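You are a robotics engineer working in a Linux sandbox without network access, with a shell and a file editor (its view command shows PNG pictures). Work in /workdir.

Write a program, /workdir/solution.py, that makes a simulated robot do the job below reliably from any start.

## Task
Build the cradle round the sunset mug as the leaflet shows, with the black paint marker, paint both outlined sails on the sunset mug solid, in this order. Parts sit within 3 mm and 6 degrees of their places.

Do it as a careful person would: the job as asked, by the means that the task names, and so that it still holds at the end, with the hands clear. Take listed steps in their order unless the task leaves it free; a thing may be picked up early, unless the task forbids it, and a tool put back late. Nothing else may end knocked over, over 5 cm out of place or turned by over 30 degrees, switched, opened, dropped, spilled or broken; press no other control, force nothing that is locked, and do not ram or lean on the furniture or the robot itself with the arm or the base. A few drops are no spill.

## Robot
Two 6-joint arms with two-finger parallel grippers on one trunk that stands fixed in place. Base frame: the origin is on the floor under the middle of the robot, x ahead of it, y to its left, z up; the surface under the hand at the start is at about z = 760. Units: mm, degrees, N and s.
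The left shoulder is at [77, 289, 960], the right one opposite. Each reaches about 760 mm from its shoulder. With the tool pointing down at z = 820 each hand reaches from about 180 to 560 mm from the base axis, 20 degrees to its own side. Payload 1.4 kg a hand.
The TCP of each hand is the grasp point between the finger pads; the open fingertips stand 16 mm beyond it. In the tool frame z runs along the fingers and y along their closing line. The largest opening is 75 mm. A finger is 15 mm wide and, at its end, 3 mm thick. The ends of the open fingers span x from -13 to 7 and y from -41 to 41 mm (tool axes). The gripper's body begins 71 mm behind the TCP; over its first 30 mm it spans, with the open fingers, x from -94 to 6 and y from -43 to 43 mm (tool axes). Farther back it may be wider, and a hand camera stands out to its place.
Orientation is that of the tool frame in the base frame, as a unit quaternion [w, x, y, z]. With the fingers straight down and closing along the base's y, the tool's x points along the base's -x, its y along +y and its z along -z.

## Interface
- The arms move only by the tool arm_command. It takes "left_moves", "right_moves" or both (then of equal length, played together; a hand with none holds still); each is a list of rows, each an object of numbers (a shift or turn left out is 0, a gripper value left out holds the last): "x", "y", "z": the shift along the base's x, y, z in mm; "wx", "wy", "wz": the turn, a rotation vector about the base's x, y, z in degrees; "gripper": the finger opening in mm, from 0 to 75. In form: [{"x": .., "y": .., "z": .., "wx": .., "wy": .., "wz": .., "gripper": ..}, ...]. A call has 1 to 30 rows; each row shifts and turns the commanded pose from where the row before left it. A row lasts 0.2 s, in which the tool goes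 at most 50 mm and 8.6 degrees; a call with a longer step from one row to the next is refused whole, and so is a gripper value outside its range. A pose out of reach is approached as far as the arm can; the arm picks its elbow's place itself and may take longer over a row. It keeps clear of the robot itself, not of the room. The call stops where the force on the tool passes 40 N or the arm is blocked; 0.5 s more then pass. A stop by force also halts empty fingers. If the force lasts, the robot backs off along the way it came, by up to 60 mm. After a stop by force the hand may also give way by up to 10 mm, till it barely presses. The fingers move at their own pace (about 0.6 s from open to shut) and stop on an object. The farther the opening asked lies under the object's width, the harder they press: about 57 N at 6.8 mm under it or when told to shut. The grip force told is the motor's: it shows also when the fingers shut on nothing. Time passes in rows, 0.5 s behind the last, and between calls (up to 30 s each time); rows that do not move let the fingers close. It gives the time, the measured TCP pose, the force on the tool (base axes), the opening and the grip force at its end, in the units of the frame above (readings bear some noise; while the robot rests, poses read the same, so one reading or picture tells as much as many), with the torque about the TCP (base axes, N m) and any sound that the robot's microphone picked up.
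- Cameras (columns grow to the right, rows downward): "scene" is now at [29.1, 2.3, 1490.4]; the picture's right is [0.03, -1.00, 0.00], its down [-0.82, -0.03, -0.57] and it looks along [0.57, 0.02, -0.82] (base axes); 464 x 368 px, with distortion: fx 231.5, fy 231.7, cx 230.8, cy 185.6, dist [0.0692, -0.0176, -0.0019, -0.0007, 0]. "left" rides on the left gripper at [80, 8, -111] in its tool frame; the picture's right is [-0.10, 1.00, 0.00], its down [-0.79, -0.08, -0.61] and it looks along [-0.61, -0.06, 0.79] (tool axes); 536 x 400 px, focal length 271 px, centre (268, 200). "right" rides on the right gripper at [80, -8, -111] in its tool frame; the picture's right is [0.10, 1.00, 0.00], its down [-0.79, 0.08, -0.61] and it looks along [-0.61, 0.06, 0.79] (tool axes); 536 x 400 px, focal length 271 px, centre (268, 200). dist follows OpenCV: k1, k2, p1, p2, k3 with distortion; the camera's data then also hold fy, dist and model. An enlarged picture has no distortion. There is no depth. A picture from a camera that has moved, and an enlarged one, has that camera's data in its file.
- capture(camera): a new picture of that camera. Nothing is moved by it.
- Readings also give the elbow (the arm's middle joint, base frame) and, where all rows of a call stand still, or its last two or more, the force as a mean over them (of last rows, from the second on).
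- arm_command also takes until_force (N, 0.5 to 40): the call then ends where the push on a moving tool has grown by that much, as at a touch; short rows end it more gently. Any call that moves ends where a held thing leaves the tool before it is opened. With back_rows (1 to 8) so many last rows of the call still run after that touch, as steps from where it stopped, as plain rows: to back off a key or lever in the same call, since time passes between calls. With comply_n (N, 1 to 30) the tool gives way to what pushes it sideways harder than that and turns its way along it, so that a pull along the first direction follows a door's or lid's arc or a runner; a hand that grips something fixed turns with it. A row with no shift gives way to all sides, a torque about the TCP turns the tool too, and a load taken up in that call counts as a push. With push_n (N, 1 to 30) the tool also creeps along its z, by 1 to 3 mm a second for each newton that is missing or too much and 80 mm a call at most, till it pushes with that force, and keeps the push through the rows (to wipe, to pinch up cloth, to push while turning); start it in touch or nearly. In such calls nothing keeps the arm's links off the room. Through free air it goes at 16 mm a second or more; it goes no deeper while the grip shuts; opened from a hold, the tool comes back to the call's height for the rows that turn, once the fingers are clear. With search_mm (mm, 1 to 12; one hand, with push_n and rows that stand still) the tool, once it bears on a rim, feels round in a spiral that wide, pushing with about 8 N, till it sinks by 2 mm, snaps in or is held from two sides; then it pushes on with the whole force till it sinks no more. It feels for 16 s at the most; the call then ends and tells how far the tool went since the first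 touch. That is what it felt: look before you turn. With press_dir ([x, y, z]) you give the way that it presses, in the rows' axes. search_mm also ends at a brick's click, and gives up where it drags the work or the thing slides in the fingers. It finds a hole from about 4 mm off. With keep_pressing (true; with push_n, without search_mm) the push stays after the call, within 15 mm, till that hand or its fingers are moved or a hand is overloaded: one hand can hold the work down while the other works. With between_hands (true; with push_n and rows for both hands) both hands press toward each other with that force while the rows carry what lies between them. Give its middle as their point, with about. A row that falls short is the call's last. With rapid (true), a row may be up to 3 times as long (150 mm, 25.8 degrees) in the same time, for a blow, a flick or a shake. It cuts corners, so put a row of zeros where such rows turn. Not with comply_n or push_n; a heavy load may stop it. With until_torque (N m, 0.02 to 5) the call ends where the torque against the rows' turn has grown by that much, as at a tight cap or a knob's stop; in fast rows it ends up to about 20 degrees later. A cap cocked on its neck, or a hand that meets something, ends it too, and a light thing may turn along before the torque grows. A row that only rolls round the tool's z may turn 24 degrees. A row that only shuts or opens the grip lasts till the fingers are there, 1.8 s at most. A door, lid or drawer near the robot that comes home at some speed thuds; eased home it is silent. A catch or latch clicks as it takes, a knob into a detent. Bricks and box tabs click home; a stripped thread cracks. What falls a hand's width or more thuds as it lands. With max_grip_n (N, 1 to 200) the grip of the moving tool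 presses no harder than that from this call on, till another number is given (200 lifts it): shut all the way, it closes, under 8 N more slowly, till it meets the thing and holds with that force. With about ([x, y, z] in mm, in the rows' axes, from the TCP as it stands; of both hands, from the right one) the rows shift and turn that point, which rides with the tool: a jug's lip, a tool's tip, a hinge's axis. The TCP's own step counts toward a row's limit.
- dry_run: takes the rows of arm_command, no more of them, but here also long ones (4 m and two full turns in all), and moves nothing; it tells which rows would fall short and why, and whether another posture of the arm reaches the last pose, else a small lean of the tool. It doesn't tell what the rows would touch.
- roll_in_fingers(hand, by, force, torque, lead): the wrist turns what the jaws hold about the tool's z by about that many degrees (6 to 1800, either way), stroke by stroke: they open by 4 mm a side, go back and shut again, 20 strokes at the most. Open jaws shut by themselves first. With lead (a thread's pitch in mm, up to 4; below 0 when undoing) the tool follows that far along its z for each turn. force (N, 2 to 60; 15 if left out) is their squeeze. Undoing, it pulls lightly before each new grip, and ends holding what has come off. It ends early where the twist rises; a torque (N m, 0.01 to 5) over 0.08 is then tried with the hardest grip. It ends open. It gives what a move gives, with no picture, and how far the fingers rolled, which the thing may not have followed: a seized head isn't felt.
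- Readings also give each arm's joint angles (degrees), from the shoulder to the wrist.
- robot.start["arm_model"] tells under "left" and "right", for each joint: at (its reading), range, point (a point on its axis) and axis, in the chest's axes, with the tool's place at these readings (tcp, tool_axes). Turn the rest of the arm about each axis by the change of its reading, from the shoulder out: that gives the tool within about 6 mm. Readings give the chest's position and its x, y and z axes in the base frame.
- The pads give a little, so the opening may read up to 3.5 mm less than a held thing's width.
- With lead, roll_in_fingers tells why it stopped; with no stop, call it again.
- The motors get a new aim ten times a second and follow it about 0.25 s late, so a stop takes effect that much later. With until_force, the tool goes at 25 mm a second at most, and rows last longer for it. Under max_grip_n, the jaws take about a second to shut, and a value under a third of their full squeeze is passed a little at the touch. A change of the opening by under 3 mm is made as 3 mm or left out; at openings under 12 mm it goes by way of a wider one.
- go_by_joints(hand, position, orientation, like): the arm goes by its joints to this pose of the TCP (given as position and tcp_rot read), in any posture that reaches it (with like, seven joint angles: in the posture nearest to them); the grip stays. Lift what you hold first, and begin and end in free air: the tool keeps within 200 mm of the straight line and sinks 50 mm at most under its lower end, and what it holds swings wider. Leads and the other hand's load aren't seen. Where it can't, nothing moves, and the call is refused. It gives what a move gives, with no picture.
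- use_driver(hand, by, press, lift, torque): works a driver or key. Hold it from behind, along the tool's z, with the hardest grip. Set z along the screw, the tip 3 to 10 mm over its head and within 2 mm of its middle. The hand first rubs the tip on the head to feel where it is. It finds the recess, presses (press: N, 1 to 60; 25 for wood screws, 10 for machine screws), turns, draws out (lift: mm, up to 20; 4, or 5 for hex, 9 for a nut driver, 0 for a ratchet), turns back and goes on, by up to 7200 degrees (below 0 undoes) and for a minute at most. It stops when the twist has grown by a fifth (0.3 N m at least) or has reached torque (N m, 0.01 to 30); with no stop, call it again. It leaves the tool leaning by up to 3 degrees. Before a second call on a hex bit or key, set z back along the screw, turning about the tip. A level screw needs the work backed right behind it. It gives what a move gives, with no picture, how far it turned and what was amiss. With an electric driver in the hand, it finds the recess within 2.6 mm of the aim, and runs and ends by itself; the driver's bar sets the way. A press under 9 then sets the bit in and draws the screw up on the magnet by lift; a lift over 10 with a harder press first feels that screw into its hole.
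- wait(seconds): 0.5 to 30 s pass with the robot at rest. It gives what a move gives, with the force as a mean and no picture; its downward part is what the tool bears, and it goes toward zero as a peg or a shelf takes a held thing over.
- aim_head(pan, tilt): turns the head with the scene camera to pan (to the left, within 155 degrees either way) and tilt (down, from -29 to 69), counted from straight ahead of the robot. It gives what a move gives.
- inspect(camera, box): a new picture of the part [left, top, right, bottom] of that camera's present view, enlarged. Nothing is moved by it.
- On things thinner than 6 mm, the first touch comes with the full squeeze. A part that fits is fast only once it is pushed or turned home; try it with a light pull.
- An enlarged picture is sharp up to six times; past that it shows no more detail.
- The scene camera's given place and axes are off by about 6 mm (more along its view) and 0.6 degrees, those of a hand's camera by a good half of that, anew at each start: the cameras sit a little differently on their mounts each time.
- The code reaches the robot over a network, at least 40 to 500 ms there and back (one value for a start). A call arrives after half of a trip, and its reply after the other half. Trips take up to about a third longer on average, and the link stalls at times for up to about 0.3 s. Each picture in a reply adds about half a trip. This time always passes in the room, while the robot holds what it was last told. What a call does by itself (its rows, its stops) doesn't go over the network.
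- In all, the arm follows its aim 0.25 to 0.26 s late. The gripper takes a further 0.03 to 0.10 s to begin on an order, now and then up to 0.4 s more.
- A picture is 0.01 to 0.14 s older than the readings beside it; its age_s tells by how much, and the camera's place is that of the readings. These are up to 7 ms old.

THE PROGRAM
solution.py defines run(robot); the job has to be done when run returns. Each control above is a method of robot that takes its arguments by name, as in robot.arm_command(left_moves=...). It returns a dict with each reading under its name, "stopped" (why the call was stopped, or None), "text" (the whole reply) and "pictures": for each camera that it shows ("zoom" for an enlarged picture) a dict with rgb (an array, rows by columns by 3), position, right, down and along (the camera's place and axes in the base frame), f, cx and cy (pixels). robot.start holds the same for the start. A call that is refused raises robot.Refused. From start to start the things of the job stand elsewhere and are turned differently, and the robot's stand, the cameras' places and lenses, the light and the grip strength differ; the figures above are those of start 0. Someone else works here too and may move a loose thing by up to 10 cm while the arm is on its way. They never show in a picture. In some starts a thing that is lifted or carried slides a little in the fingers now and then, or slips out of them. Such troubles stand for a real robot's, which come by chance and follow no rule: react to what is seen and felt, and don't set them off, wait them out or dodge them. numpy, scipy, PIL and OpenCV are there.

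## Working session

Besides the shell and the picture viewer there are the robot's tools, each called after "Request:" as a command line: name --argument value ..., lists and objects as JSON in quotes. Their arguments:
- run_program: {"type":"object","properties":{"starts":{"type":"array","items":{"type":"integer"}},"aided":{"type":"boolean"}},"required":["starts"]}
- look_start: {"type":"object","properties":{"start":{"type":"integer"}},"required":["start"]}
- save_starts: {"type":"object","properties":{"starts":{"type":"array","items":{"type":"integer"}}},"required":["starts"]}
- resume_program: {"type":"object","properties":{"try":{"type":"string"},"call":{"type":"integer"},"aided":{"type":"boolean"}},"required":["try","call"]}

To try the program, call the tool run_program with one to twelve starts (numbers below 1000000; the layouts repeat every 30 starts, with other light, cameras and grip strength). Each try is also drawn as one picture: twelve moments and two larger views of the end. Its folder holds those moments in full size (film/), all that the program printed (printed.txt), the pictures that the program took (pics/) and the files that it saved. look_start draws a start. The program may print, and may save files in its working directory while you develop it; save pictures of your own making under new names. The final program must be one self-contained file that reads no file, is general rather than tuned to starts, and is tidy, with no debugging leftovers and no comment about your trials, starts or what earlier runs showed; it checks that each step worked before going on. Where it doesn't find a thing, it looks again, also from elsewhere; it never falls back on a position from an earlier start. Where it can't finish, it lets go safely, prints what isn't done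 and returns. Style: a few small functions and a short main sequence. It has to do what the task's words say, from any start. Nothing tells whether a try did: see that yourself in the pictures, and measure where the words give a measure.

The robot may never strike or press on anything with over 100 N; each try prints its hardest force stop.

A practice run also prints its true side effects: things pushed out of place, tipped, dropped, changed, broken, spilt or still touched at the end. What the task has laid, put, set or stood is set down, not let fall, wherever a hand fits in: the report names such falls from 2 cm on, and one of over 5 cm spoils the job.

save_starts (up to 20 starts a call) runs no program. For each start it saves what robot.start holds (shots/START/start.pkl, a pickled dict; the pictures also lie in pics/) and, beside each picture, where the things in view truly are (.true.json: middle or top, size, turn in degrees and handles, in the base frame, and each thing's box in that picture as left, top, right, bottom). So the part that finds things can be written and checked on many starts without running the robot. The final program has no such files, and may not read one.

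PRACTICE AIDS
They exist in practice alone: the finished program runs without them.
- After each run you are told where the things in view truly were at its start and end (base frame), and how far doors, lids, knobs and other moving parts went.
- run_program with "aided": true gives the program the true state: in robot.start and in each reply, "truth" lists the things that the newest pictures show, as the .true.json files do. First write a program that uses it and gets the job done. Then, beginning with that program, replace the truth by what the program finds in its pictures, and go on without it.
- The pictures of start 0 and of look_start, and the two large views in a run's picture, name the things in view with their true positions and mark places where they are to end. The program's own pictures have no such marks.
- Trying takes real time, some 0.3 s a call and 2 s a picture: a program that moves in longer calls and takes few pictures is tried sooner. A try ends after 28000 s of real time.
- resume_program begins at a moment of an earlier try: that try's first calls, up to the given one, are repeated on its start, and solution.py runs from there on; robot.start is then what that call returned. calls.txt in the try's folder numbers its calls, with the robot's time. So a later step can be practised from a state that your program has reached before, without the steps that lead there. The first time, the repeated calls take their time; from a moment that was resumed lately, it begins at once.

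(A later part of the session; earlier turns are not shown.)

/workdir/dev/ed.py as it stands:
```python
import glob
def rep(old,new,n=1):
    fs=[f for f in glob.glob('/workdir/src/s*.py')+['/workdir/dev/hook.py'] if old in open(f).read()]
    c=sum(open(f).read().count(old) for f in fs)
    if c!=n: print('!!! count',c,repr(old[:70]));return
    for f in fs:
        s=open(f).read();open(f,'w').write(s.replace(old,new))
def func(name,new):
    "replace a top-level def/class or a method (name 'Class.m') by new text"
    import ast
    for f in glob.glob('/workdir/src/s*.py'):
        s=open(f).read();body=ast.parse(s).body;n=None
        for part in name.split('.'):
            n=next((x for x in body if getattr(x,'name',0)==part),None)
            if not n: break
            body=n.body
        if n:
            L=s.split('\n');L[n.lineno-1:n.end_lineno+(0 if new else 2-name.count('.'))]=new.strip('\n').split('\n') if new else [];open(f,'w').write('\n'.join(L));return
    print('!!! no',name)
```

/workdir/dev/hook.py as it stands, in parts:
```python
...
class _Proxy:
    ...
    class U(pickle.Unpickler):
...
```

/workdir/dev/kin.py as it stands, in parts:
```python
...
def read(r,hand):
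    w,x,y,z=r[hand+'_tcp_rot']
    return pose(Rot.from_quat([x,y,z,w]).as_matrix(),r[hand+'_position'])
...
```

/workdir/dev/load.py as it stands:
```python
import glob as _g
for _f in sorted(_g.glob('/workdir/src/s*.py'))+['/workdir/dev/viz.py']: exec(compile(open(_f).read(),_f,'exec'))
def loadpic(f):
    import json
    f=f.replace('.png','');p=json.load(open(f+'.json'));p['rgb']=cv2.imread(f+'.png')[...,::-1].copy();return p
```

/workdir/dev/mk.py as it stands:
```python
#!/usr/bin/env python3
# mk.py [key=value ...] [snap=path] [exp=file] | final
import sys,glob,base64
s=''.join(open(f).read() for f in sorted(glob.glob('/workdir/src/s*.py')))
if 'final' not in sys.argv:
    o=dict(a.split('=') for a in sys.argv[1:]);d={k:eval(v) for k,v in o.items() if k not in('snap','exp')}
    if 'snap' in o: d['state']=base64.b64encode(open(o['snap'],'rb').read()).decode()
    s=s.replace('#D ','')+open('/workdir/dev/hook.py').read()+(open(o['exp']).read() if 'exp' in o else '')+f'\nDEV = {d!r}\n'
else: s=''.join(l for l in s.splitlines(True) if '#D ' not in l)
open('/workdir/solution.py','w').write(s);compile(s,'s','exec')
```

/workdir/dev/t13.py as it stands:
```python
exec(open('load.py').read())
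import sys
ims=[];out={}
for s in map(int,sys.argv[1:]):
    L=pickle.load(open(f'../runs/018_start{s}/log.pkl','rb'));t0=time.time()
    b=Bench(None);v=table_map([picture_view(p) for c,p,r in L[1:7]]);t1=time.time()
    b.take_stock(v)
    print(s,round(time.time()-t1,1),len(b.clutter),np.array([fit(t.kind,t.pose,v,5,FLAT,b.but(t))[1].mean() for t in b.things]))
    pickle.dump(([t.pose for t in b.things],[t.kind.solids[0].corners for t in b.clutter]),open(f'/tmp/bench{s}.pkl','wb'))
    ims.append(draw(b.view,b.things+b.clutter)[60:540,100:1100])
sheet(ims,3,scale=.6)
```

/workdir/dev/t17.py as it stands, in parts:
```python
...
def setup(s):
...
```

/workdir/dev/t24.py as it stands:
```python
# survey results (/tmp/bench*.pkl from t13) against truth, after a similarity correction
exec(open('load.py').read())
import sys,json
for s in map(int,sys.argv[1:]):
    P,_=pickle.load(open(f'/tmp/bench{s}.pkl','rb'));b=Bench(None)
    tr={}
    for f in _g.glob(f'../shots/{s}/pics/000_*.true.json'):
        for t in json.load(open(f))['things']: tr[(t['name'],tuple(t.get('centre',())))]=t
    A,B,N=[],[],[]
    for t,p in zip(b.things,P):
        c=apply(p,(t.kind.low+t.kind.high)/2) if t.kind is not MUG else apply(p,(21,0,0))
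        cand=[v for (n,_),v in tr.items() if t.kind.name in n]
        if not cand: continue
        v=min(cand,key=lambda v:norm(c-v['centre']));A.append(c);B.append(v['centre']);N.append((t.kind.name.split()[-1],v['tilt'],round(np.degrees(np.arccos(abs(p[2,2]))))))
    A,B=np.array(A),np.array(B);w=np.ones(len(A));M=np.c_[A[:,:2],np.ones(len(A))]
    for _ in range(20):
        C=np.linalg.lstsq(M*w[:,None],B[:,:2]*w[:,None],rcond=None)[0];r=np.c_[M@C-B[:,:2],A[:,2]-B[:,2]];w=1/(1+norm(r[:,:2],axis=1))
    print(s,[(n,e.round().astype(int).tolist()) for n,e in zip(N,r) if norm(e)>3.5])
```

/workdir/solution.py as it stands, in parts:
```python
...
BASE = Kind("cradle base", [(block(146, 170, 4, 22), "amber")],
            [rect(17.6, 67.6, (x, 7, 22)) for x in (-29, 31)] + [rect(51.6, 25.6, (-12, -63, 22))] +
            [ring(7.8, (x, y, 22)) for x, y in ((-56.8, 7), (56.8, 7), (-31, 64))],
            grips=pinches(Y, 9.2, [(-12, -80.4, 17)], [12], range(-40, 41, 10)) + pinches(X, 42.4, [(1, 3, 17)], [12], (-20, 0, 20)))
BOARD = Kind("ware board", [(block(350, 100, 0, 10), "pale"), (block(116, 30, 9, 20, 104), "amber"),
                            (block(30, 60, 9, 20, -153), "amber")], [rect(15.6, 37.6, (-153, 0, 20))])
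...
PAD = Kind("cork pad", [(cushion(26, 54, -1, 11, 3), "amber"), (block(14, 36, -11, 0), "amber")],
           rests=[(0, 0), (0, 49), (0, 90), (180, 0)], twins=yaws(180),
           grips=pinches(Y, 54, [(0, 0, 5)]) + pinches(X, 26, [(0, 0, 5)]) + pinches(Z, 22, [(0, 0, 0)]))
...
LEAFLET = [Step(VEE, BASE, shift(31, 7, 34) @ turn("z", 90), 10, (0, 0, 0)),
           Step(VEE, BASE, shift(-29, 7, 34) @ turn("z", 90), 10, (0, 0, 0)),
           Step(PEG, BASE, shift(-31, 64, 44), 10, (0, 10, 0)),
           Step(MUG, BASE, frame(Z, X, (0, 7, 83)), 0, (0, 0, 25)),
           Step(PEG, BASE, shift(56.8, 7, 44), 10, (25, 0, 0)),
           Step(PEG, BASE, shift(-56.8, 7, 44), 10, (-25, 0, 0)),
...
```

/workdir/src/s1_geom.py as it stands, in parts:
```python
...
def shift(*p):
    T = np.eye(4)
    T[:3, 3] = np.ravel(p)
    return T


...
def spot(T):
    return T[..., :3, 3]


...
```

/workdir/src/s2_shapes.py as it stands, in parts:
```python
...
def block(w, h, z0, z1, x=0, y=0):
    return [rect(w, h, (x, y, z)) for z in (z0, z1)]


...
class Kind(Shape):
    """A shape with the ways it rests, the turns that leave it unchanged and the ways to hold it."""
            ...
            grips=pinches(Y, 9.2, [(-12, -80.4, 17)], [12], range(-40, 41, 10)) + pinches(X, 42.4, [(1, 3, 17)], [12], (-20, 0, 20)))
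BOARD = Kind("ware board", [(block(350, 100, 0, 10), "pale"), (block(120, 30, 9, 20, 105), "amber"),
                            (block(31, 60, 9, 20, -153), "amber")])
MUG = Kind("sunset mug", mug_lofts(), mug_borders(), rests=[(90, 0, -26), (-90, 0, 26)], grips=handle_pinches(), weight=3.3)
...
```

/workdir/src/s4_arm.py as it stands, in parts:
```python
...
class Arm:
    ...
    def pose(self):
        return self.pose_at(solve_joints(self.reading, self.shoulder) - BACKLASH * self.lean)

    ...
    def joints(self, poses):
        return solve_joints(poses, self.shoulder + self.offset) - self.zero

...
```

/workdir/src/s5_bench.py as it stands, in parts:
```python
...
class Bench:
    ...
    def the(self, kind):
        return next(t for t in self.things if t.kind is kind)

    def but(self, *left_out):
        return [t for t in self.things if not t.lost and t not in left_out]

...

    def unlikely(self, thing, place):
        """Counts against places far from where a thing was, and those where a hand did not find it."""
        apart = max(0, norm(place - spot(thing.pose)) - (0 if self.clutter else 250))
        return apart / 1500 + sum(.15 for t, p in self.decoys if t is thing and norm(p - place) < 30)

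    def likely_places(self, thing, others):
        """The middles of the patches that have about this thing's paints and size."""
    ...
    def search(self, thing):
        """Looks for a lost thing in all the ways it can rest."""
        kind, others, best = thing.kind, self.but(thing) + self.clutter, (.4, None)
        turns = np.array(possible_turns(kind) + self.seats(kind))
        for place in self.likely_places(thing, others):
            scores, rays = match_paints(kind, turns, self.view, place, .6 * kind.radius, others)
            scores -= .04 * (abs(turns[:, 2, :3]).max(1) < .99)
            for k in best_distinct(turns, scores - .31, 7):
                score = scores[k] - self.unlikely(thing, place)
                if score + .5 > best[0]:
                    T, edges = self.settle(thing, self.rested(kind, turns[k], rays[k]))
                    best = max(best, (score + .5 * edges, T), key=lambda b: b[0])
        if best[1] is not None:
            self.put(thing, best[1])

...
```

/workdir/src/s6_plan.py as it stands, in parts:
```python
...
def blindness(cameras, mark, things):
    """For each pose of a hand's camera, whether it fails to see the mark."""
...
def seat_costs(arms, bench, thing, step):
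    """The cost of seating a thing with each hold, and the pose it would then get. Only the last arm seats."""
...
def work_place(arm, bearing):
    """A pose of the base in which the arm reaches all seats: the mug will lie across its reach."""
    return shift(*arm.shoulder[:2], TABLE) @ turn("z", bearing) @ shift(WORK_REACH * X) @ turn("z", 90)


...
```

```bash
cd /workdir/dev && python3 - <<'E'
from ed import *
func('Bench.unlikely','''
    def unlikely(self, thing, place):
        """Counts against places far from where a thing was or belongs, and those where a hand did not find it."""
        homes = [thing.pose] + [self.the(BOARD).pose @ shift(PAD_SOCKET * X)] * (thing.kind is PAD)
        return min(norm(place - spot(T)) for T in homes) / 1500 + sum(.15 for t, p in self.decoys if t is thing and norm(p - place) < 30)
''')
rep('(block(31, 60, 9, 20, -153), "amber")','(block(31, 60, 9, 20, PAD_SOCKET), "amber")')
rep('BOARD = Kind(','PAD_SOCKET = -153\nBOARD = Kind(')
rep("scores -= .04 * (abs(turns","scores -= .07 * (abs(turns")
E
(python3 t13.py 0 1 2 3 4 5 | cut -c1-12 & python3 t13.py 6 7 9 20 23 29 | cut -c1-12; wait) | tr '\n' ' '; python3 t24.py 0 1 2 3 4 5 6 7 9 20 23 29 | sed "s/(('\(marker\|base\)[^]]*\])//g"; cp /tmp/bench*.pkl cache/
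cat > t27.py <<'E'
exec(open('t17.py').read().split("if __name__")[0])
arms,b=setup(1);b.clutter=[]
for t in b.things: t.lost=True;t.seat=None
base=b.the(BASE);base.lost=False;base.pose=work_place(arms[1],0)
for n,step in enumerate(LEAFLET):
    t=next(t for t in b.things if t.kind is step.kind and t.lost)
    c,P=seat_costs(arms,b,t,step);G=len(t.kind.grips);c,P=c[G:],P[G:];U=P@t.kind.grips;tilt=np.degrees(np.arccos(-U[:,2,2].clip(-1,1))).round(-1)
    o=t.kind.name
    for w,a in product(np.unique(t.kind.widths),range(0,70,10)):
        k=np.where((tilt==a)&(t.kind.widths==w),c,np.inf).argmin()
        if np.isfinite(c[k]) and tilt[k]==a: o+=f" | w{w} t{a} c{c[k]:.1f} b{int(blindness((U[k]@arms[1].camera)[None],spot(P[k]),b.but(t,base))[0])} q{arms[1].joints(U[k])[3:].round().astype(int).tolist()}"
    print(o);t.pose=b.the(step.host).pose@step.place;t.lost=False
E
python3 t27.py
```

```text
0 9.6 18 [0. 1 10.1 13 [0 2 10.7 18 [0 3 10.4 19 [0 4 11.3 13 [0 5 11.3 24 [0 6 10.5 20 [0 7 11.2 16 [0 9 10.4 13 [0 20 10.6 17 [ 23 10.8 14 [ 29 11.6 15 [ 0 []
1 [, ]
2 []
3 []
4 [, ]
5 [(('rest', 90, 80), [-3, -1, 5]), ]
6 []
7 []
9 [, (('pad', 0, 0), [6, 3, 0]), ]
20 []
23 []
29 []
vee block | w16 t0 c0.5 b0 q[41, 0, 5] | w16 t10 c0.7 b0 q[28, -1, 6] | w16 t20 c1.4 b0 q[67, 2, 4] | w16 t30 c3.2 b0 q[1, -3, 5] | w16 t40 c4.0 b0 q[-17, -4, 5] | w16 t50 c4.7 b0 q[-37, -6, 5] | w16 t60 c8.8 b0 q[-62, -7, 4] | w66 t0 c0.3 b0 q[39, 0, 88] | w66 t10 c0.5 b0 q[38, 10, 82] | w66 t20 c0.8 b0 q[39, 20, 77] | w66 t30 c1.3 b0 q[41, 29, 72] | w66 t40 c2.5 b0 q[56, -34, -55] | w66 t50 c3.3 b0 q[65, -41, -47]
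vee block | w16 t0 c0.5 b0 q[41, 0, -5] | w16 t10 c0.7 b0 q[28, 1, -5] | w16 t20 c1.4 b0 q[67, -1, -4] | w16 t30 c3.5 b0 q[79, -2, -3] | w16 t40 c5.0 b0 q[-17, 4, -5] | w16 t50 c5.7 b0 q[-37, 5, -4] | w16 t60 c8.8 b0 q[-62, 7, -4] | w66 t0 c0.4 b0 q[39, 0, -87] | w66 t10 c0.6 b0 q[40, 10, -93] | w66 t20 c1.2 b0 q[43, 20, -99] | w66 t30 c2.3 b0 q[49, 27, 61] | w66 t40 c2.0 b0 q[55, 35, 55] | w66 t50 c3.3 b0 q[64, 41, 47]
stop peg | w14 t0 c0.3 b0 q[43, 0, 20] | w14 t10 c0.3 b0 q[32, -1, 8] | w14 t20 c0.7 b0 q[20, -3, 8] | w14 t30 c1.7 b0 q[51, 26, 56] | w14 t40 c2.4 b0 q[57, 32, 49] | w14 t50 c3.4 b0 q[64, 38, 41] | w14 t60 c4.4 b0 q[56, 51, 45]
sunset mug | w9 t0 c3.2 b0 q[47, 0, 39] | w9 t10 c2.6 b0 q[51, 8, 51] | w9 t20 c2.8 b0 q[45, -19, -73] | w9 t30 c2.9 b0 q[51, -22, -59] | w9 t40 c4.1 b0 q[48, -32, -62] | w9 t50 c5.4 b0 q[64, -38, -40]
stop peg | w14 t0 c10.7 b1 q[47, 0, -73] | w14 t10 c8.3 b1 q[50, -9, -68] | w14 t20 c8.4 b1 q[54, -18, -62] | w14 t30 c7.0 b0 q[59, -26, -57] | w14 t40 c7.7 b0 q[66, -33, -50] | w14 t50 c8.7 b0 q[74, -39, -43]
stop peg | w14 t0 c9.2 b1 q[45, 0, 73] | w14 t10 c7.8 b1 q[49, 9, 68] | w14 t20 c8.2 b1 q[54, 18, 62] | w14 t30 c6.8 b0 q[59, 26, 57] | w14 t40 c7.0 b0 q[66, 33, 50] | w14 t50 c8.0 b0 q[74, 39, 43]
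hand rest | w24 t0 c6.5 b0 q[52, 0, -85] | w24 t10 c7.2 b0 q[53, 10, -90] | w24 t20 c8.8 b0 q[55, 20, -95] | w50 t0 c3.5 b0 q[58, 0, -2] | w50 t10 c6.3 b0 q[69, 0, -1] | w50 t20 c10.2 b1 q[26, 1, -2] | w50 t30 c11.6 b1 q[11, 1, -2]
cork pad | w22 t0 c3.4 b0 q[61, 0, -2] | w26 t0 c3.1 b0 q[54, 0, -85] | w26 t10 c3.6 b0 q[56, 10, -90] | w26 t20 c5.2 b0 q[58, 20, -95] | w26 t30 c6.5 b0 q[59, -30, 96] | w26 t40 c8.7 b0 q[63, -39, 103] | w26 t50 c9.6 b0 q[74, 44, 55] | w54 t0 c3.4 b0 q[61, 0, -2] | w54 t10 c5.5 b0 q[45, 0, -2] | w54 t20 c8.7 b1 q[30, 1, -2] | w54 t30 c10.8 b1 q[14, 1, -2]
```

```bash
cd /workdir && dev/mk.py setbacks=7 until=1700 snaps=1
```

```text
(no output)
```

Request:
run_program --starts '[0,1,3,9]'

```text
start 0: the program ran to its end; ended at 624 s after 276 calls; force stops 0; side effects: mug is still touched; picture: runs/026_start0/film.png
truly, at the start (base frame, mm): vee block middle [410.0, 102.0, 792.0], turned -88.0 degrees; vee block middle [462.0, 103.0, 792.0], turned -88.0 degrees; stop peg middle [438.0, 25.0, 802.0], turned -88.0 degrees; stop peg middle [439.0, -19.0, 802.0], turned -88.0 degrees; stop peg middle [440.0, -63.0, 802.0], turned -88.0 degrees; hand rest middle [393.0, 14.0, 803.0], turned -161.0 degrees; cork pad middle [368.0, 264.0, 772.0], turned -18.0 degrees; sunset mug middle [590.0, -165.0, 792.0], turned -83.0 degrees; black paint marker middle [454.0, -217.0, 766.0], turned 144.0 degrees; small ware board middle [436.0, 85.0, 770.0], turned -88.0 degrees; wheel head middle [615.0, 150.0, 816.0], turned to -0.0 degrees (shut 0.0, open 360.0); banding wheel middle [615.0, 150.0, 780.0], turned -90.0 degrees; cradle base middle [575.0, -355.0, 771.0], turned -90.0 degrees
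truly, at the end (base frame, mm): vee block middle [390.0, -264.0, 795.0], turned 0.0 degrees; vee block middle [391.0, -324.0, 795.0], turned 0.0 degrees; stop peg middle [438.0, 25.0, 802.0], turned -88.0 degrees; stop peg middle [439.0, -19.0, 802.0], turned -88.0 degrees; stop peg middle [334.0, -326.0, 805.0], turned -70.0 degrees; hand rest middle [393.0, 14.0, 803.0], turned -161.0 degrees; cork pad middle [368.0, 264.0, 772.0], turned -18.0 degrees; sunset mug middle [596.0, -175.0, 925.0], turned -93.0 degrees; black paint marker middle [336.0, -517.0, 766.0], turned -30.0 degrees; brush water jar middle [755.0, 15.0, 808.0], turned -90.0 degrees; mixing cup middle [810.0, -100.0, 781.0], turned -90.0 degrees; stirring stick middle [782.0, -220.0, 761.0], turned -84.0 degrees; wheel head middle [615.0, 150.0, 816.0], turned to -0.0 degrees (shut 0.0, open 360.0); small ware board middle [436.0, 85.0, 770.0], turned -88.0 degrees; cradle base middle [398.0, -295.0, 771.0], turned 0.0 degrees; banding wheel middle [615.0, 150.0, 780.0], turned -90.0 degrees
truly, parts that move: wheel head turns from 0 (shut) to 360 (open) degrees: -0 at the start, -0 to -0 on the way, -0 at the end; hair dryer switch slides from 0 (shut) to 16 (open) mm: -0 at the start, -0 to -0 on the way, -0 at the end; nib of the black marker slides from 0 (shut) to 3 (open) mm: -0 at the start, -0 to -0 on the way, -0 at the end
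Trying again: the vee block does not sit right
Trying again: the sunset mug is not seen where it should be
Trying again: no place to set the sunset mug down
Trying again: no place to set the sunset mug down
Trying again: no place to set the sunset mug down
Trying again: no place to set the sunset mug down
Trying again: no place to set the sunset mug down
ABORT setbacks ('no place to set the sunset mug down',)
clock 623.4 calls 276

start 1: the program ran to its end; ended at 1110 s after 526 calls; force stops 1, the hardest at 40 N; side effects: none; picture: runs/026_start1/film.png
truly, at the start (base frame, mm): vee block middle [471.0, 106.0, 792.0], turned -91.0 degrees; vee block middle [523.0, 106.0, 792.0], turned -91.0 degrees; stop peg middle [496.0, 28.0, 802.0], turned -91.0 degrees; stop peg middle [496.0, -16.0, 802.0], turned -91.0 degrees; stop peg middle [496.0, -60.0, 802.0], turned -91.0 degrees; hand rest middle [429.0, 163.0, 793.0], turned 14.0 degrees; cork pad middle [574.0, 219.0, 773.0], turned -15.0 degrees; sunset mug middle [640.0, -165.0, 792.0], turned -83.0 degrees; black paint marker middle [527.0, -244.0, 766.0], turned 139.0 degrees; hair dryer middle [603.0, 405.0, 789.0], turned -152.0 degrees; cradle base middle [625.0, -355.0, 771.0], turned -90.0 degrees; small ware board middle [497.0, 88.0, 770.0], turned -91.0 degrees; hair dryer switch middle [648.0, 396.0, 805.0], slid to -0.0 (shut 0.0, open 16.0)
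truly, at the end (base frame, mm): vee block middle [381.0, -254.0, 795.0], turned 0.0 degrees; vee block middle [381.0, -313.0, 795.0], turned 180.0 degrees; stop peg middle [497.0, 28.0, 802.0], turned -90.0 degrees; stop peg middle [496.0, -16.0, 802.0], turned -90.0 degrees; stop peg middle [325.0, -315.0, 805.0], turned 20.0 degrees; hand rest middle [429.0, 163.0, 793.0], turned 14.0 degrees; cork pad middle [574.0, 219.0, 773.0], turned -15.0 degrees; sunset mug middle [304.0, 315.0, 792.0], turned 35.0 degrees; black paint marker middle [312.0, -503.0, 766.0], turned -30.0 degrees; small ware board middle [497.0, 88.0, 770.0], turned -90.0 degrees; hair dryer middle [603.0, 405.0, 789.0], turned -152.0 degrees; hair dryer switch middle [648.0, 396.0, 805.0], slid to -0.0 (shut 0.0, open 16.0); wheel head middle [665.0, 150.0, 816.0], turned to -0.0 degrees (shut 0.0, open 360.0); banding wheel middle [665.0, 150.0, 780.0], turned -90.0 degrees
truly, parts that move: hair dryer switch slides from 0 (shut) to 16 (open) mm: -0 at the start, -0 to -0 on the way, -0 at the end; wheel head turns from 0 (shut) to 360 (open) degrees: -0 at the start, -0 to -0 on the way, -0 at the end; nib of the black marker slides from 0 (shut) to 3 (open) mm: -0 at the start, -0 to -0 on the way, -0 at the end
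Trying again: the right arm stopped: stopped in row 1 (right hand): the force on the tool passed its limit at 40 N (the readings are from after the stop); the commanded pose is now the measured one
Trying again: the vee block does not sit right
Trying again: the fingers missed the sunset mug
Trying again: the fingers missed the sunset mug
Trying again: the fingers missed the sunset mug
Trying again: the fingers missed the sunset mug
Trying again: the fingers missed the sunset mug
ABORT setbacks ('the fingers missed the sunset mug',)
clock 1110.4 calls 526

start 3: the program ran to its end; ended at 1379 s after 642 calls; force stops 0; side effects: none; picture: runs/026_start3/film.png
truly, at the start (base frame, mm): vee block middle [419.0, 188.0, 792.0], turned -90.0 degrees; vee block middle [471.0, 188.0, 792.0], turned -90.0 degrees; stop peg middle [445.0, 110.0, 802.0], turned -90.0 degrees; stop peg middle [445.0, 66.0, 802.0], turned -90.0 degrees; stop peg middle [445.0, 22.0, 802.0], turned -90.0 degrees; hand rest middle [518.0, 319.0, 796.0], turned 158.0 degrees; cork pad middle [385.0, 376.0, 771.0], turned 96.0 degrees; sunset mug middle [590.0, -65.0, 792.0], turned -83.0 degrees; black paint marker middle [420.0, -164.0, 766.0], turned 157.0 degrees; small ware board middle [445.0, 170.0, 770.0], turned -90.0 degrees; wheel head middle [615.0, 250.0, 816.0], turned to 0.2 degrees (shut 0.0, open 360.0); banding wheel middle [615.0, 250.0, 780.0], turned -90.0 degrees; cradle base middle [575.0, -255.0, 771.0], turned -90.0 degrees; hair dryer switch middle [598.0, 496.0, 805.0], slid to -0.0 (shut 0.0, open 16.0); hair dryer middle [553.0, 505.0, 789.0], turned -152.0 degrees
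truly, at the end (base frame, mm): vee block middle [396.0, -272.0, 795.0], turned 177.0 degrees; vee block middle [392.0, -332.0, 795.0], turned -3.0 degrees; stop peg middle [392.0, -360.0, 805.0], turned 17.0 degrees; stop peg middle [398.0, -247.0, 805.0], turned -150.0 degrees; stop peg middle [336.0, -331.0, 805.0], turned -106.0 degrees; hand rest middle [464.0, -318.0, 806.0], turned -3.0 degrees; cork pad middle [385.0, 376.0, 771.0], turned 96.0 degrees; sunset mug middle [373.0, -300.0, 845.0], turned -3.0 degrees; black paint marker middle [320.0, -532.0, 766.0], turned -31.0 degrees; cradle base middle [401.0, -304.0, 771.0], turned -3.0 degrees; cap of the black marker middle [515.0, -469.0, 766.0], turned -52.0 degrees; cap of the grey marker middle [670.0, -407.0, 770.0], turned -50.0 degrees; cap of the peach marker middle [693.0, -433.0, 770.0], turned -50.0 degrees; red paint marker middle [610.0, -545.0, 766.0], turned 14.0 degrees; white paint marker middle [713.0, -392.0, 770.0], turned 130.0 degrees; test tile middle [480.0, -590.0, 763.0], turned -82.0 degrees
truly, parts that move: wheel head turns from 0 (shut) to 360 (open) degrees: 0.2 at the start, -41.9 to 0.2 on the way, -37.5 at the end; hair dryer switch slides from 0 (shut) to 16 (open) mm: -0 at the start, -0 to -0 on the way, -0 at the end; nib of the black marker slides from 0 (shut) to 3 (open) mm: -0 at the start, -0 to -0 on the way, -0 at the end
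Trying again: the sunset mug is not seen where it should be
Trying again: the sunset mug is not seen where it should be
Trying again: the sunset mug is not seen where it should be
Trying again: the left arm stopped: stopped in row 6 (left hand): the held thing left the tool; the commanded pose is now the measured one
Trying again: the stop peg is not seen where it should be
Trying again: the hand rest does not sit right
Trying again: the fingers missed the hand rest
ABORT setbacks ('the hand rest is not where it was',)
clock 1379.1 calls 642

start 9: the program ran to its end; ended at 1279 s after 677 calls; force stops 0; side effects: none; picture: runs/026_start9/film.png
truly, at the start (base frame, mm): vee block middle [426.0, 159.0, 792.0], turned -89.0 degrees; vee block middle [478.0, 160.0, 792.0], turned -89.0 degrees; stop peg middle [454.0, 82.0, 802.0], turned -89.0 degrees; stop peg middle [454.0, 38.0, 802.0], turned -89.0 degrees; stop peg middle [455.0, -6.0, 802.0], turned -89.0 degrees; hand rest middle [374.0, 249.0, 793.0], turned 29.0 degrees; cork pad middle [449.0, 295.0, 781.0], turned -89.0 degrees; sunset mug middle [590.0, -115.0, 792.0], turned -83.0 degrees; black paint marker middle [434.0, -165.0, 766.0], turned 164.0 degrees; hair dryer middle [553.0, 455.0, 789.0], turned -152.0 degrees; cradle base middle [575.0, -305.0, 771.0], turned -90.0 degrees; small ware board middle [452.0, 142.0, 770.0], turned -89.0 degrees; hair dryer switch middle [598.0, 446.0, 805.0], slid to -0.0 (shut 0.0, open 16.0)
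truly, at the end (base frame, mm): vee block middle [403.0, -286.0, 795.0], turned 176.0 degrees; vee block middle [399.0, -345.0, 795.0], turned -4.0 degrees; stop peg middle [396.0, -373.0, 805.0], turned -126.0 degrees; stop peg middle [405.0, -257.0, 805.0], turned -150.0 degrees; stop peg middle [342.0, -344.0, 805.0], turned -123.0 degrees; hand rest middle [469.0, -334.0, 806.0], turned -4.0 degrees; cork pad middle [470.0, -334.0, 842.0], turned -4.0 degrees; sunset mug middle [380.0, -311.0, 844.0], turned -4.0 degrees; cradle base middle [407.0, -317.0, 771.0], turned -4.0 degrees; cap of the black marker middle [567.0, -456.0, 766.0], turned -44.0 degrees; grey paint marker middle [711.0, -422.0, 770.0], turned -50.0 degrees; marker tray middle [715.0, -436.0, 767.0], turned -140.0 degrees; red paint marker middle [610.0, -595.0, 766.0], turned 14.0 degrees; peach paint marker middle [734.0, -448.0, 770.0], turned -50.0 degrees; cap of the orange marker middle [676.0, -560.0, 766.0], turned 174.0 degrees; cap of the white marker middle [754.0, -407.0, 770.0], turned 130.0 degrees
truly, parts that move: hair dryer switch slides from 0 (shut) to 16 (open) mm: -0 at the start, -0 to -0 on the way, -0 at the end; wheel head turns from 0 (shut) to 360 (open) degrees: -0 at the start, -0 to -0 on the way, -0 at the end; nib of the black marker slides from 0 (shut) to 3 (open) mm: -0 at the start, -0 to -0 on the way, -0 at the end
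Trying again: the sunset mug is not seen where it should be
Trying again: the sunset mug is not seen where it should be
Trying again: the sunset mug is not seen where it should be
Trying again: the sunset mug is not seen where it should be
Trying again: the sunset mug is not seen where it should be
Trying again: the stop peg does not go into its seat
Trying again: the cork pad does not sit right
ABORT setbacks ('the cork pad is not seen where it should be',)
clock 1278.6 calls 677
```

```bash
cd /workdir && for s in 0 1; do echo == $s; dev/l 026_start$s 'PICK|SETBACK|sits|STOPPED|SOUND|insert' 120 | grep -v "no place"; done
```

```text
== 0
21 67s PICK marker right cost 5.05 w 12 final False [453.6 -218.3 766.9] tilt 13.35 q [13 39 98 32 8 -39] put [330 -520 
116 283s PICK block right cost 2.12 w 16 final True [407.8 99.6 793.8] tilt 21.52 q [45 57 60 49 17 -43] put [393.3 -269
133 321s insert 0 off [-1.3 0.8 8.2 0 0.5 0.1] trim [0.5 -0.4 0 0 0 0 ]
136 327s insert 1 off [-1.1 -0.6 3.9 -0.2 0.4 0.1] trim [0.3 -0.4 0 0 0 -0.1]
144 339s sits [1 -0.5 -3.2 0.4 -0 0.1]
144 339s SETBACK the vee block does not sit right
154 354s PICK block right cost 0.51 w 66 final True [387 -269.7 794.6] tilt 0.74 q [12 27 114 40 1 -77] put [393.3 -269.
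170 396s insert 0 off [-0.4 -0.9 5.3 0.3 0.4 -0.4] trim [0.5 1 0 0 0 -0 ]
178 413s sits [-0.4 -0.2 -1.6 0 -0.2 0.2]
188 431s PICK block right cost 3.25 w 66 final True [459.7 100.6 794.3] tilt 29.38 q [47 68 40 52 -19 43] put [393.1 -32
204 474s insert 0 off [-0.5 0.7 3.5 -2.4 0 -0.3] trim [0.4 -0.2 0 0 0 -0.2]
212 489s sits [-0.4 -0.4 -0.2 0.2 -0.5 -0.5]
223 511s PICK peg right cost 0.36 w 14 final True [438.8 -66.6 802.1] tilt 2.00 q [25 48 71 60 4 70] put [336.2 -330.6 8
239 551s insert 0 off [-0.2 2.4 9.1 -0.3 -0 -0.2] trim [-0.2 -0.8 0 0 0 0.1]
242 557s insert 1 off [-0.4 -0.1 3.4 0.8 1 -0.1] trim [0.4 -1.1 0 0 0 0.2]
250 569s sits [-0.9 -0.1 0.6 -0.2 0.5 0.3]
260 585s PICK mug right cost 7.35 w 9 final True [590.9 -190.1 802.3] tilt 41.88 q [28 68 53 37 -34 13] put [394 -298.9 
270 610s SETBACK the sunset mug is not seen where it should be
== 1
20 55s PICK marker right cost 6.06 w 12 final False [541.6 -257.5 766.1] tilt 30.10 q [3 47 87 29 23 -47] put [330 -520 
79 183s STOPPED stopped in row 1 (right hand): the force on the tool passed its limit at 40 N (the readings are from aft
79 183s SETBACK the right arm stopped: stopped in row 1 (right hand): the force on the tool passed its limit at 40 N (th
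162 342s PICK block left cost 3.66 w 66 final False [479.7 91.6 793.8] tilt 10.12 q [-24 53 67 54 5 -24] put [310 0 782]
186 392s PICK block right cost 0.37 w 66 final True [311.7 -1.7 782.4] tilt 1.14 q [46 40 94 47 0 69] put [391.3 -270.8 
200 424s insert 0 off [0.9 1.2 7.8 1.1 0.7 -0.7] trim [-0.6 -0.3 0 0 0 0.2]
203 430s insert 1 off [-0.3 -0.6 5.4 0.1 -0 -0 ] trim [-0.3 -0.1 0 0 0 0.2]
211 442s sits [1.2 -1 -3.1 0.7 0.3 0.2]
211 442s SETBACK the vee block does not sit right
221 452s PICK block right cost 0.46 w 66 final True [391.5 -271.4 794.9] tilt 1.30 q [16 26 115 40 -1 -80] put [391.3 -2
237 493s insert 0 off [-0.7 0.2 6.8 0.8 -0 -0.3] trim [0.7 0.3 0 0 0 0 ]
240 498s insert 1 off [-0.3 0.2 5.9 -0.3 0 -0.2] trim [0.8 0.7 0 0 0 0.1]
243 504s insert 2 off [-0.2 -0.1 4.1 -0.3 0.1 -0.1] trim [1 0.3 0 0 0 0.1]
251 516s sits [0.8 -0.5 -0.9 0.4 -0.5 0.4]
262 533s PICK block left cost 3.96 w 66 final False [532.2 90.9 793.6] tilt 19.71 q [-23 55 63 46 8 -21] put [310 0 782]
286 586s PICK block right cost 0.44 w 66 final True [312.3 -1.7 782.6] tilt 1.45 q [58 42 90 48 -0 -69] put [390.5 -330.
300 619s insert 0 off [-0.7 1 4.1 -1.1 -0.3 -0.3] trim [0.6 -1.4 0 0 0 0 ]
308 632s sits [-0.4 0.7 0.1 0 0.6 -0.2]
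318 646s PICK peg right cost 0.80 w 14 final True [505.7 -75 803.1] tilt 1.15 q [24 57 55 69 0 100] put [333.3 -331.9 80
334 682s insert 0 off [-0 2.3 10.5 1 -0.5 -0 ] trim [-0.5 -1.6 0 0 0 -0 ]
337 687s insert 1 off [-0.5 0.3 5.2 0.2 -0 -0.2] trim [-0.5 -2.1 0 0 0 0.1]
345 696s sits [-0.3 0.5 0.9 -0.9 0.9 0.1]
355 709s PICK mug right cost 10.75 w 9 final False [654.6 -201 802.5] tilt 48.10 q [24 57 80 -1 -15 -28] put [330 300 80
389 788s PICK mug right cost 5.70 w 9 final True [317.6 293 819 ] tilt 30.28 q [62 64 61 29 13 93] put [390 -300.5 844.9
401 823s SETBACK the fingers missed the sunset mug
414 844s PICK mug right cost 5.97 w 9 final True [318.4 296 817.5] tilt 33.28 q [65 60 72 18 7 108] put [390 -300.5 845 
425 877s SETBACK the fingers missed the sunset mug
438 901s PICK mug right cost 5.62 w 9 final True [317.6 295.1 819.3] tilt 32.66 q [65 59 72 19 6 109] put [390 -300.5 84
451 938s SETBACK the fingers missed the sunset mug
464 959s PICK mug right cost 5.99 w 9 final True [318.4 296 817.6] tilt 30.87 q [62 66 58 31 15 90] put [390 -300.5 845.
475 992s SETBACK the fingers missed the sunset mug
488 1015s PICK mug right cost 5.49 w 9 final True [320.1 303.4 819.8] tilt 32.76 q [65 62 67 21 7 107] put [389.9 -300.5
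501 1052s SETBACK the fingers missed the sunset mug
514 1075s PICK mug right cost 5.46 w 9 final True [320.1 303.4 820 ] tilt 32.76 q [65 62 67 21 7 107] put [389.9 -300.5 
526 1110s SETBACK the fingers missed the sunset mug
```

```bash
cd /workdir && dev/v 4 0.7 26/0:143,144,260,270 26/1:210,211,389,392 26/1:70,73,74,78 && sed -n '/^7[0-9] /p' runs/026_start1/log.txt | cut -c1-140; sed -n '/^\(389\|39[0-9]\) /p' runs/026_start1/log.txt | cut -c1-140;  sed -n '/^\(26[0-9]\|270\|14[34]\) /p' runs/026_start0/log.txt | cut -c1-140
```

```text
71 158s examined base [0. 0. 0. 0. 0. 0.] off [6.8 -14.3 -3.1] zero [-0.9 -0.3 -0.8 -0.3 0.3 5.3]
74 164s refit base 0.90 760 [-0.4 0.2 -0. -0.1 0.3 0.1]
75 169s miss [0.1 0.6 3.4] sunk 0
76 173s miss [1.2 -0.8 3.4] sunk 0
77 178s miss [-0.3 0.3 3.2] sunk 0
78 182s miss [0.2 -0.8 3.3] sunk 0
79 183s STOPPED stopped in row 1 (right hand): the force on the tool passed its limit at 40 N (the readings are from after the stop); the co
79 183s SETBACK the right arm stopped: stopped in row 1 (right hand): the force on the tool passed its limit at 40 N (the readings are from 
389 788s examined mug [-7.9 -7.8 18. 2.1 -0.1 -1.7] off [-12.4 -30. -0.4] zero [-0.5 -0.7 -0. -1.6 -0.8 5.9]
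389 788s PICK mug right cost 5.70 w 9 final True [317.6 293. 819. ] tilt 30.28 q [62. 64. 61. 29. 13. 93.] put [390. -300.5 844.9]
394 800s refit mug 0.85 420 [-1.2 1.3 0.3 0.3 -0.1 0.6]
395 804s miss [1.3 3.1 6.6] sunk 0
396 809s miss [0.6 -0. 5.9] sunk 0
397 813s miss [0.3 -0.1 5.8] sunk 0
398 818s miss [0.2 0.3 5.8] sunk 0
143 339s refit base 0.90 543 [-1.1 0.5 0.8 -0. -0.2 0.1]
144 339s refit block 0.65 452 [4.6 -0.1 0.3 0.4 -0. 0.1]
144 339s sits [1. -0.5 -3.2 0.4 -0. 0.1]
144 339s SETBACK the vee block does not sit right
260 585s examined mug [-0.7 0.1 0.6 -0.4 1. -1.7] off [-9.2 12.5 1.4] zero [-0.6 -0. -0.6 -0.2 -2.9 -1.1]
260 585s PICK mug right cost 7.35 w 9 final True [590.9 -190.1 802.3] tilt 41.88 q [28. 68. 53. 37. -34. 13.] put [394. -298.9 844.2]
263 593s refit mug 0.55 501 [-2.4 2.5 0.5 0.2 -0.1 0.1]
264 599s miss [0.8 -1.3 3.3] sunk 7.80
265 603s miss [0.9 0.2 0.6] sunk 7.80
268 607s grasped 7.50 [-4.5 2.9 5.9 -0.1 -0.2 -0.1]
270 610s SETBACK the sunset mug is not seen where it should be
270 610s refit mug 0.33 448 [2.6 -2.9 -3. 7.8 1.5 -4.7]
```

View /workdir/pics/m.png

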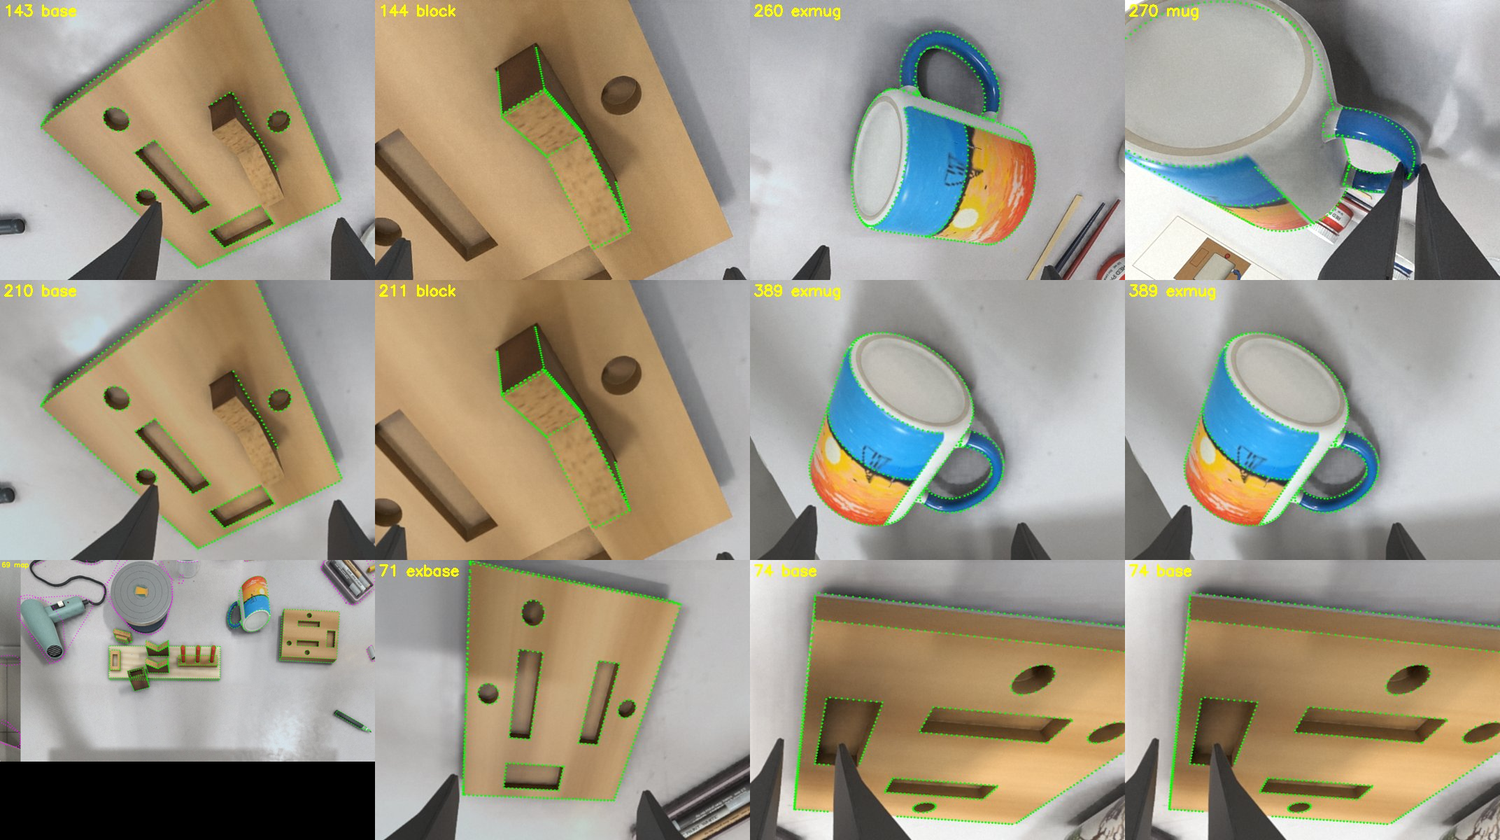

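```bash
cd /workdir && for s in 3 9; do echo == $s; dev/l 026_start$s 'PICK|SETBACK|sits|SOUND|insert|grasped' 200 | sed -E 's/ q \[.*//; s/ trim.*//; s/ cost / /; s/final //' | cut -c1-90 | awk '/PICK mug/{f=1} f'; done
```

```text
== 3
275 574s PICK mug left 8.46 w 9 False [591.3 -75.9 801.3] tilt 19.62
284 604s grasped 9.20 [2.8 -2.7 3 -0.6 -1.5 -0.1]
286 606s SETBACK the sunset mug is not seen where it should be
292 626s SETBACK the sunset mug is not seen where it should be
295 630s SETBACK the sunset mug is not seen where it should be
296 634s SETBACK the left arm stopped: stopped in row 6 (left hand): the held thing left t
308 654s PICK mug right 5.03 w 9 True [262.6 247.1 801.7] tilt 30.43
317 679s grasped 8.40 [1.2 -0.1 3.6 0.5 -0.2 0 ]
328 702s insert 0 off [1.1 3.6 1.9 0.9 -0.1 0.2]
331 709s insert 1 off [1.9 0.2 2.6 0.5 -0.7 0.4]
340 727s sits [0.6 -0 0.9 0.5 0.1 0.3]
352 750s PICK peg right 9.21 w 14 True [440.6 70.7 803.4] tilt 28.64
359 773s grasped 12.70 [0.2 0.9 -1.2 0.1 0.1 0.7]
367 788s insert 0 off [-1.3 1 9.8 1.1 0.8 0.6]
370 794s insert 1 off [1.1 2.2 5.9 -0.6 0.4 0.2]
373 799s insert 2 off [-3.1 -1.5 9.7 -0.9 1 0.2]
376 804s insert 3 off [1.4 1.3 8.9 0.9 0.4 -0.4]
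379 809s insert 4 off [1.3 -0.9 7.8 0.6 0.9 -0.1]
382 815s insert 5 off [-2.4 -0.5 -2.4 0.1 1.2 -0.1]
392 832s SETBACK the stop peg is not seen where it should be
403 854s PICK peg left 18.57 w 14 False [391.1 -195.9 779 ] tilt 31.19
413 883s grasped 12.40 [-1.9 1.7 4.9 -0.2 -0.2 0 ]
432 923s PICK peg right 14.33 w 14 False [292.2 -5.5 767.3] tilt 29.32
441 948s grasped 12.70 [2.3 -2.2 2.6 0.2 0.2 -0.3]
463 996s PICK peg right 8.65 w 14 True [289.6 -2.2 792.1] tilt 31.04
468 1009s grasped 12.40 [-0.2 -0.6 -1.8 1.1 0.2 0.2]
479 1031s insert 0 off [-1.8 2.3 9.9 -0.8 0.9 1 ]
482 1036s insert 1 off [0.2 0.5 1.3 -1.5 0.1 -0.1]
492 1054s sits [0.9 -0.8 -2.5 1.6 3.8 0.3]
503 1074s PICK peg right 8.72 w 14 True [441.7 109.9 801.1] tilt 29.84
510 1097s grasped 12.40 [0.8 1.1 0.7 0.2 -0.3 0.9]
520 1122s insert 0 off [0.3 -1.5 5.2 0.8 -0.7 0.3]
530 1140s sits [-0.5 -0.2 0.5 -0.6 1.2 0.2]
541 1159s PICK rest left 7.97 w 50 False [511.7 323.7 797.1] tilt 13.45
549 1188s grasped 49.70 [0.2 1 0.2 -0.2 -0.2 -0.2]
571 1234s PICK rest right 3.90 w 50 True [294 3.6 793.1] tilt 0.26
576 1248s grasped 49.40 [-0.6 0.4 0.8 0.1 -0.1 -0.2]
586 1267s insert 0 off [-5.5 0 8.4 0.7 1.7 0.1]
589 1272s insert 1 off [3.3 -1.3 7.7 -0.4 -0.4 -0.5]
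592 1278s insert 2 off [-2.5 0.1 8.5 1 1.1 0.6]
595 1284s insert 3 off [0 0.8 -0.4 0.4 0.9 -0 ]
603 1298s sits [0.8 2.1 -2.2 1.2 -0.9 0.2]
603 1298s SETBACK the hand rest does not sit right
617 1320s PICK rest right 15.34 w 24 False [481.2 -320.1 812.6] tilt 40.97
630 1361s SETBACK the fingers missed the hand rest
642 1379s SETBACK the hand rest is not where it was
== 9
269 508s PICK mug left 9.98 w 9 False [586.5 -123.1 801 ] tilt 33.99
279 534s grasped 8.10 [-1.7 1.4 4.7 -0.2 -0.5 0.1]
286 550s SETBACK the sunset mug is not seen where it should be
290 561s SETBACK the sunset mug is not seen where it should be
293 564s SETBACK the sunset mug is not seen where it should be
296 568s SETBACK the sunset mug is not seen where it should be
299 572s SETBACK the sunset mug is not seen where it should be
316 599s PICK mug left 8.74 w 9 False [295.9 353.5 801.4] tilt 21.17
323 612s grasped 9.20 [0.2 0.6 0.7 -0.4 -0.3 0.2]
345 654s PICK mug right 4.25 w 9 True [287 0.2 801 ] tilt 21.36
353 672s grasped 10.00 [-1.1 -1.7 1.4 -0.3 0.4 0.1]
362 693s insert 0 off [3.3 1.7 1.2 0.8 -0.4 0.6]
365 699s insert 1 off [-0.3 0.6 0.9 0.1 -1.1 0.4]
374 714s sits [1 0.9 1.4 0.4 0.5 0 ]
385 733s PICK peg right 9.66 w 14 True [447.4 46 804.1] tilt 29.12
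391 752s grasped 12.40 [0.4 0.6 0 0.4 -0.1 0.2]
399 765s insert 0 off [-1 3.5 -1.1 1.1 0.4 -0.1]
408 780s sits [1 -0.7 -0.2 0.9 0.3 -0 ]
418 796s PICK peg right 7.48 w 14 True [447.4 89 803 ] tilt 30.67
424 812s grasped 13.00 [0.4 0.4 3.6 0.3 -0.5 0.1]
433 831s insert 0 off [1.5 -3.8 9.1 -0.8 -0.6 0.1]
436 835s insert 1 off [0.3 -1.5 9.4 -0.8 -0.3 -0.1]
439 840s insert 2 off [-0.2 -0.3 9.1 -0.9 -0.4 -0.1]
442 845s insert 3 off [0 -0.1 9.4 -0.7 -0.1 0.1]
445 850s insert 4 off [-0.1 0.3 9.6 -0.5 -0.1 0.2]
448 854s insert 5 off [0.5 0.2 9.2 -0.9 -0.5 0.1]
451 859s insert 6 off [-1.1 0.8 9.7 0.1 -0.1 -0.1]
454 864s insert 7 off [1.1 0.7 9.3 -0.6 -0.6 0.2]
457 868s insert 8 off [-0.8 0.6 9.4 -0.7 -0.6 0.1]
460 873s insert 9 off [0.2 0.8 9.4 -0.5 0.2 0.2]
463 878s insert 10 off [-0.4 0.7 9.3 -0.6 -0.5 -0.2]
466 883s insert 11 off [0.1 0.6 9.6 -0.1 0.5 -0.2]
469 888s insert 12 off [-0.2 0.5 9.1 -0.3 -0.1 0 ]
472 893s insert 13 off [-0.6 -1.2 9.7 -1 0.4 -0.1]
475 897s insert 14 off [2.6 -0.2 9.2 -1 0.3 0.2]
478 902s insert 15 off [-3.5 0.2 9.7 -0.4 0.3 -0.2]
478 902s SETBACK the stop peg does not go into its seat
497 940s PICK peg right 6.96 w 14 True [285.5 -10.2 792 ] tilt 30.47
504 959s grasped 12.70 [-0.6 1.2 -0.2 0.3 0.2 0 ]
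513 976s insert 0 off [-0.4 0.9 10.1 -0.2 0 -0.1]
516 981s insert 1 off [0 -1 10 -0.3 0.3 -0.3]
519 986s insert 2 off [0.5 -0.5 9.8 -1.2 0.3 -0.3]
522 990s insert 3 off [-0.5 0.8 10 2.6 0.1 -0.5]
525 995s insert 4 off [1.3 -1.2 1.2 -2.1 -0.1 0.1]
534 1011s sits [-1.1 0.4 0.9 -0.5 0.6 0.3]
545 1028s PICK rest left 7.96 w 50 False [369 254.6 793.5] tilt 1.91
550 1043s grasped 49.40 [0.4 -0.3 0.4 -0.2 -0.1 -0.1]
568 1073s PICK rest right 4.84 w 50 True [288.9 2.1 793.2] tilt 0.75
574 1088s grasped 49.40 [0 0.7 -0.6 0.2 -0.1 0.3]
583 1104s insert 0 off [-1.9 2.5 8.2 0.2 0.4 0.2]
586 1109s insert 1 off [-0.1 -0.4 0.6 0.5 0.2 -0.1]
594 1122s sits [-0.5 -1.6 -1.1 -0 0.1 0.1]
604 1132s PICK pad left 7.01 w 54 False [441.2 298.5 778.8] tilt 7.23
609 1149s grasped 56.20 [-0.2 0.6 1.2 0.3 -0.1 0.8]
632 1200s PICK pad right 3.12 w 54 True [291.9 0.9 771.5] tilt 2.47
638 1216s grasped 53.50 [0.2 1 0.2 0.2 0.2 0.1]
650 1235s insert 0 off [0.6 2.5 10.3 0.3 -4.1 0.1]
654 1242s insert 1 off [1.2 0.2 4.3 -0 3.3 0 ]
663 1256s sits [-0.1 -0.7 3.3 0.5 1.6 -0.2]
663 1256s SETBACK the cork pad does not sit right
674 1270s PICK pad right 7.94 w 54 False [521.5 -355.6 772.8] tilt 1.33
677 1279s SETBACK the cork pad is not seen where it should be
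```

```bash
cd /workdir && dev/v 4 0.7 26/3:286,381,382,392 26/9:286,441,442,525 26/3:603,615 26/9:654,663
```

```text
(no output)
```

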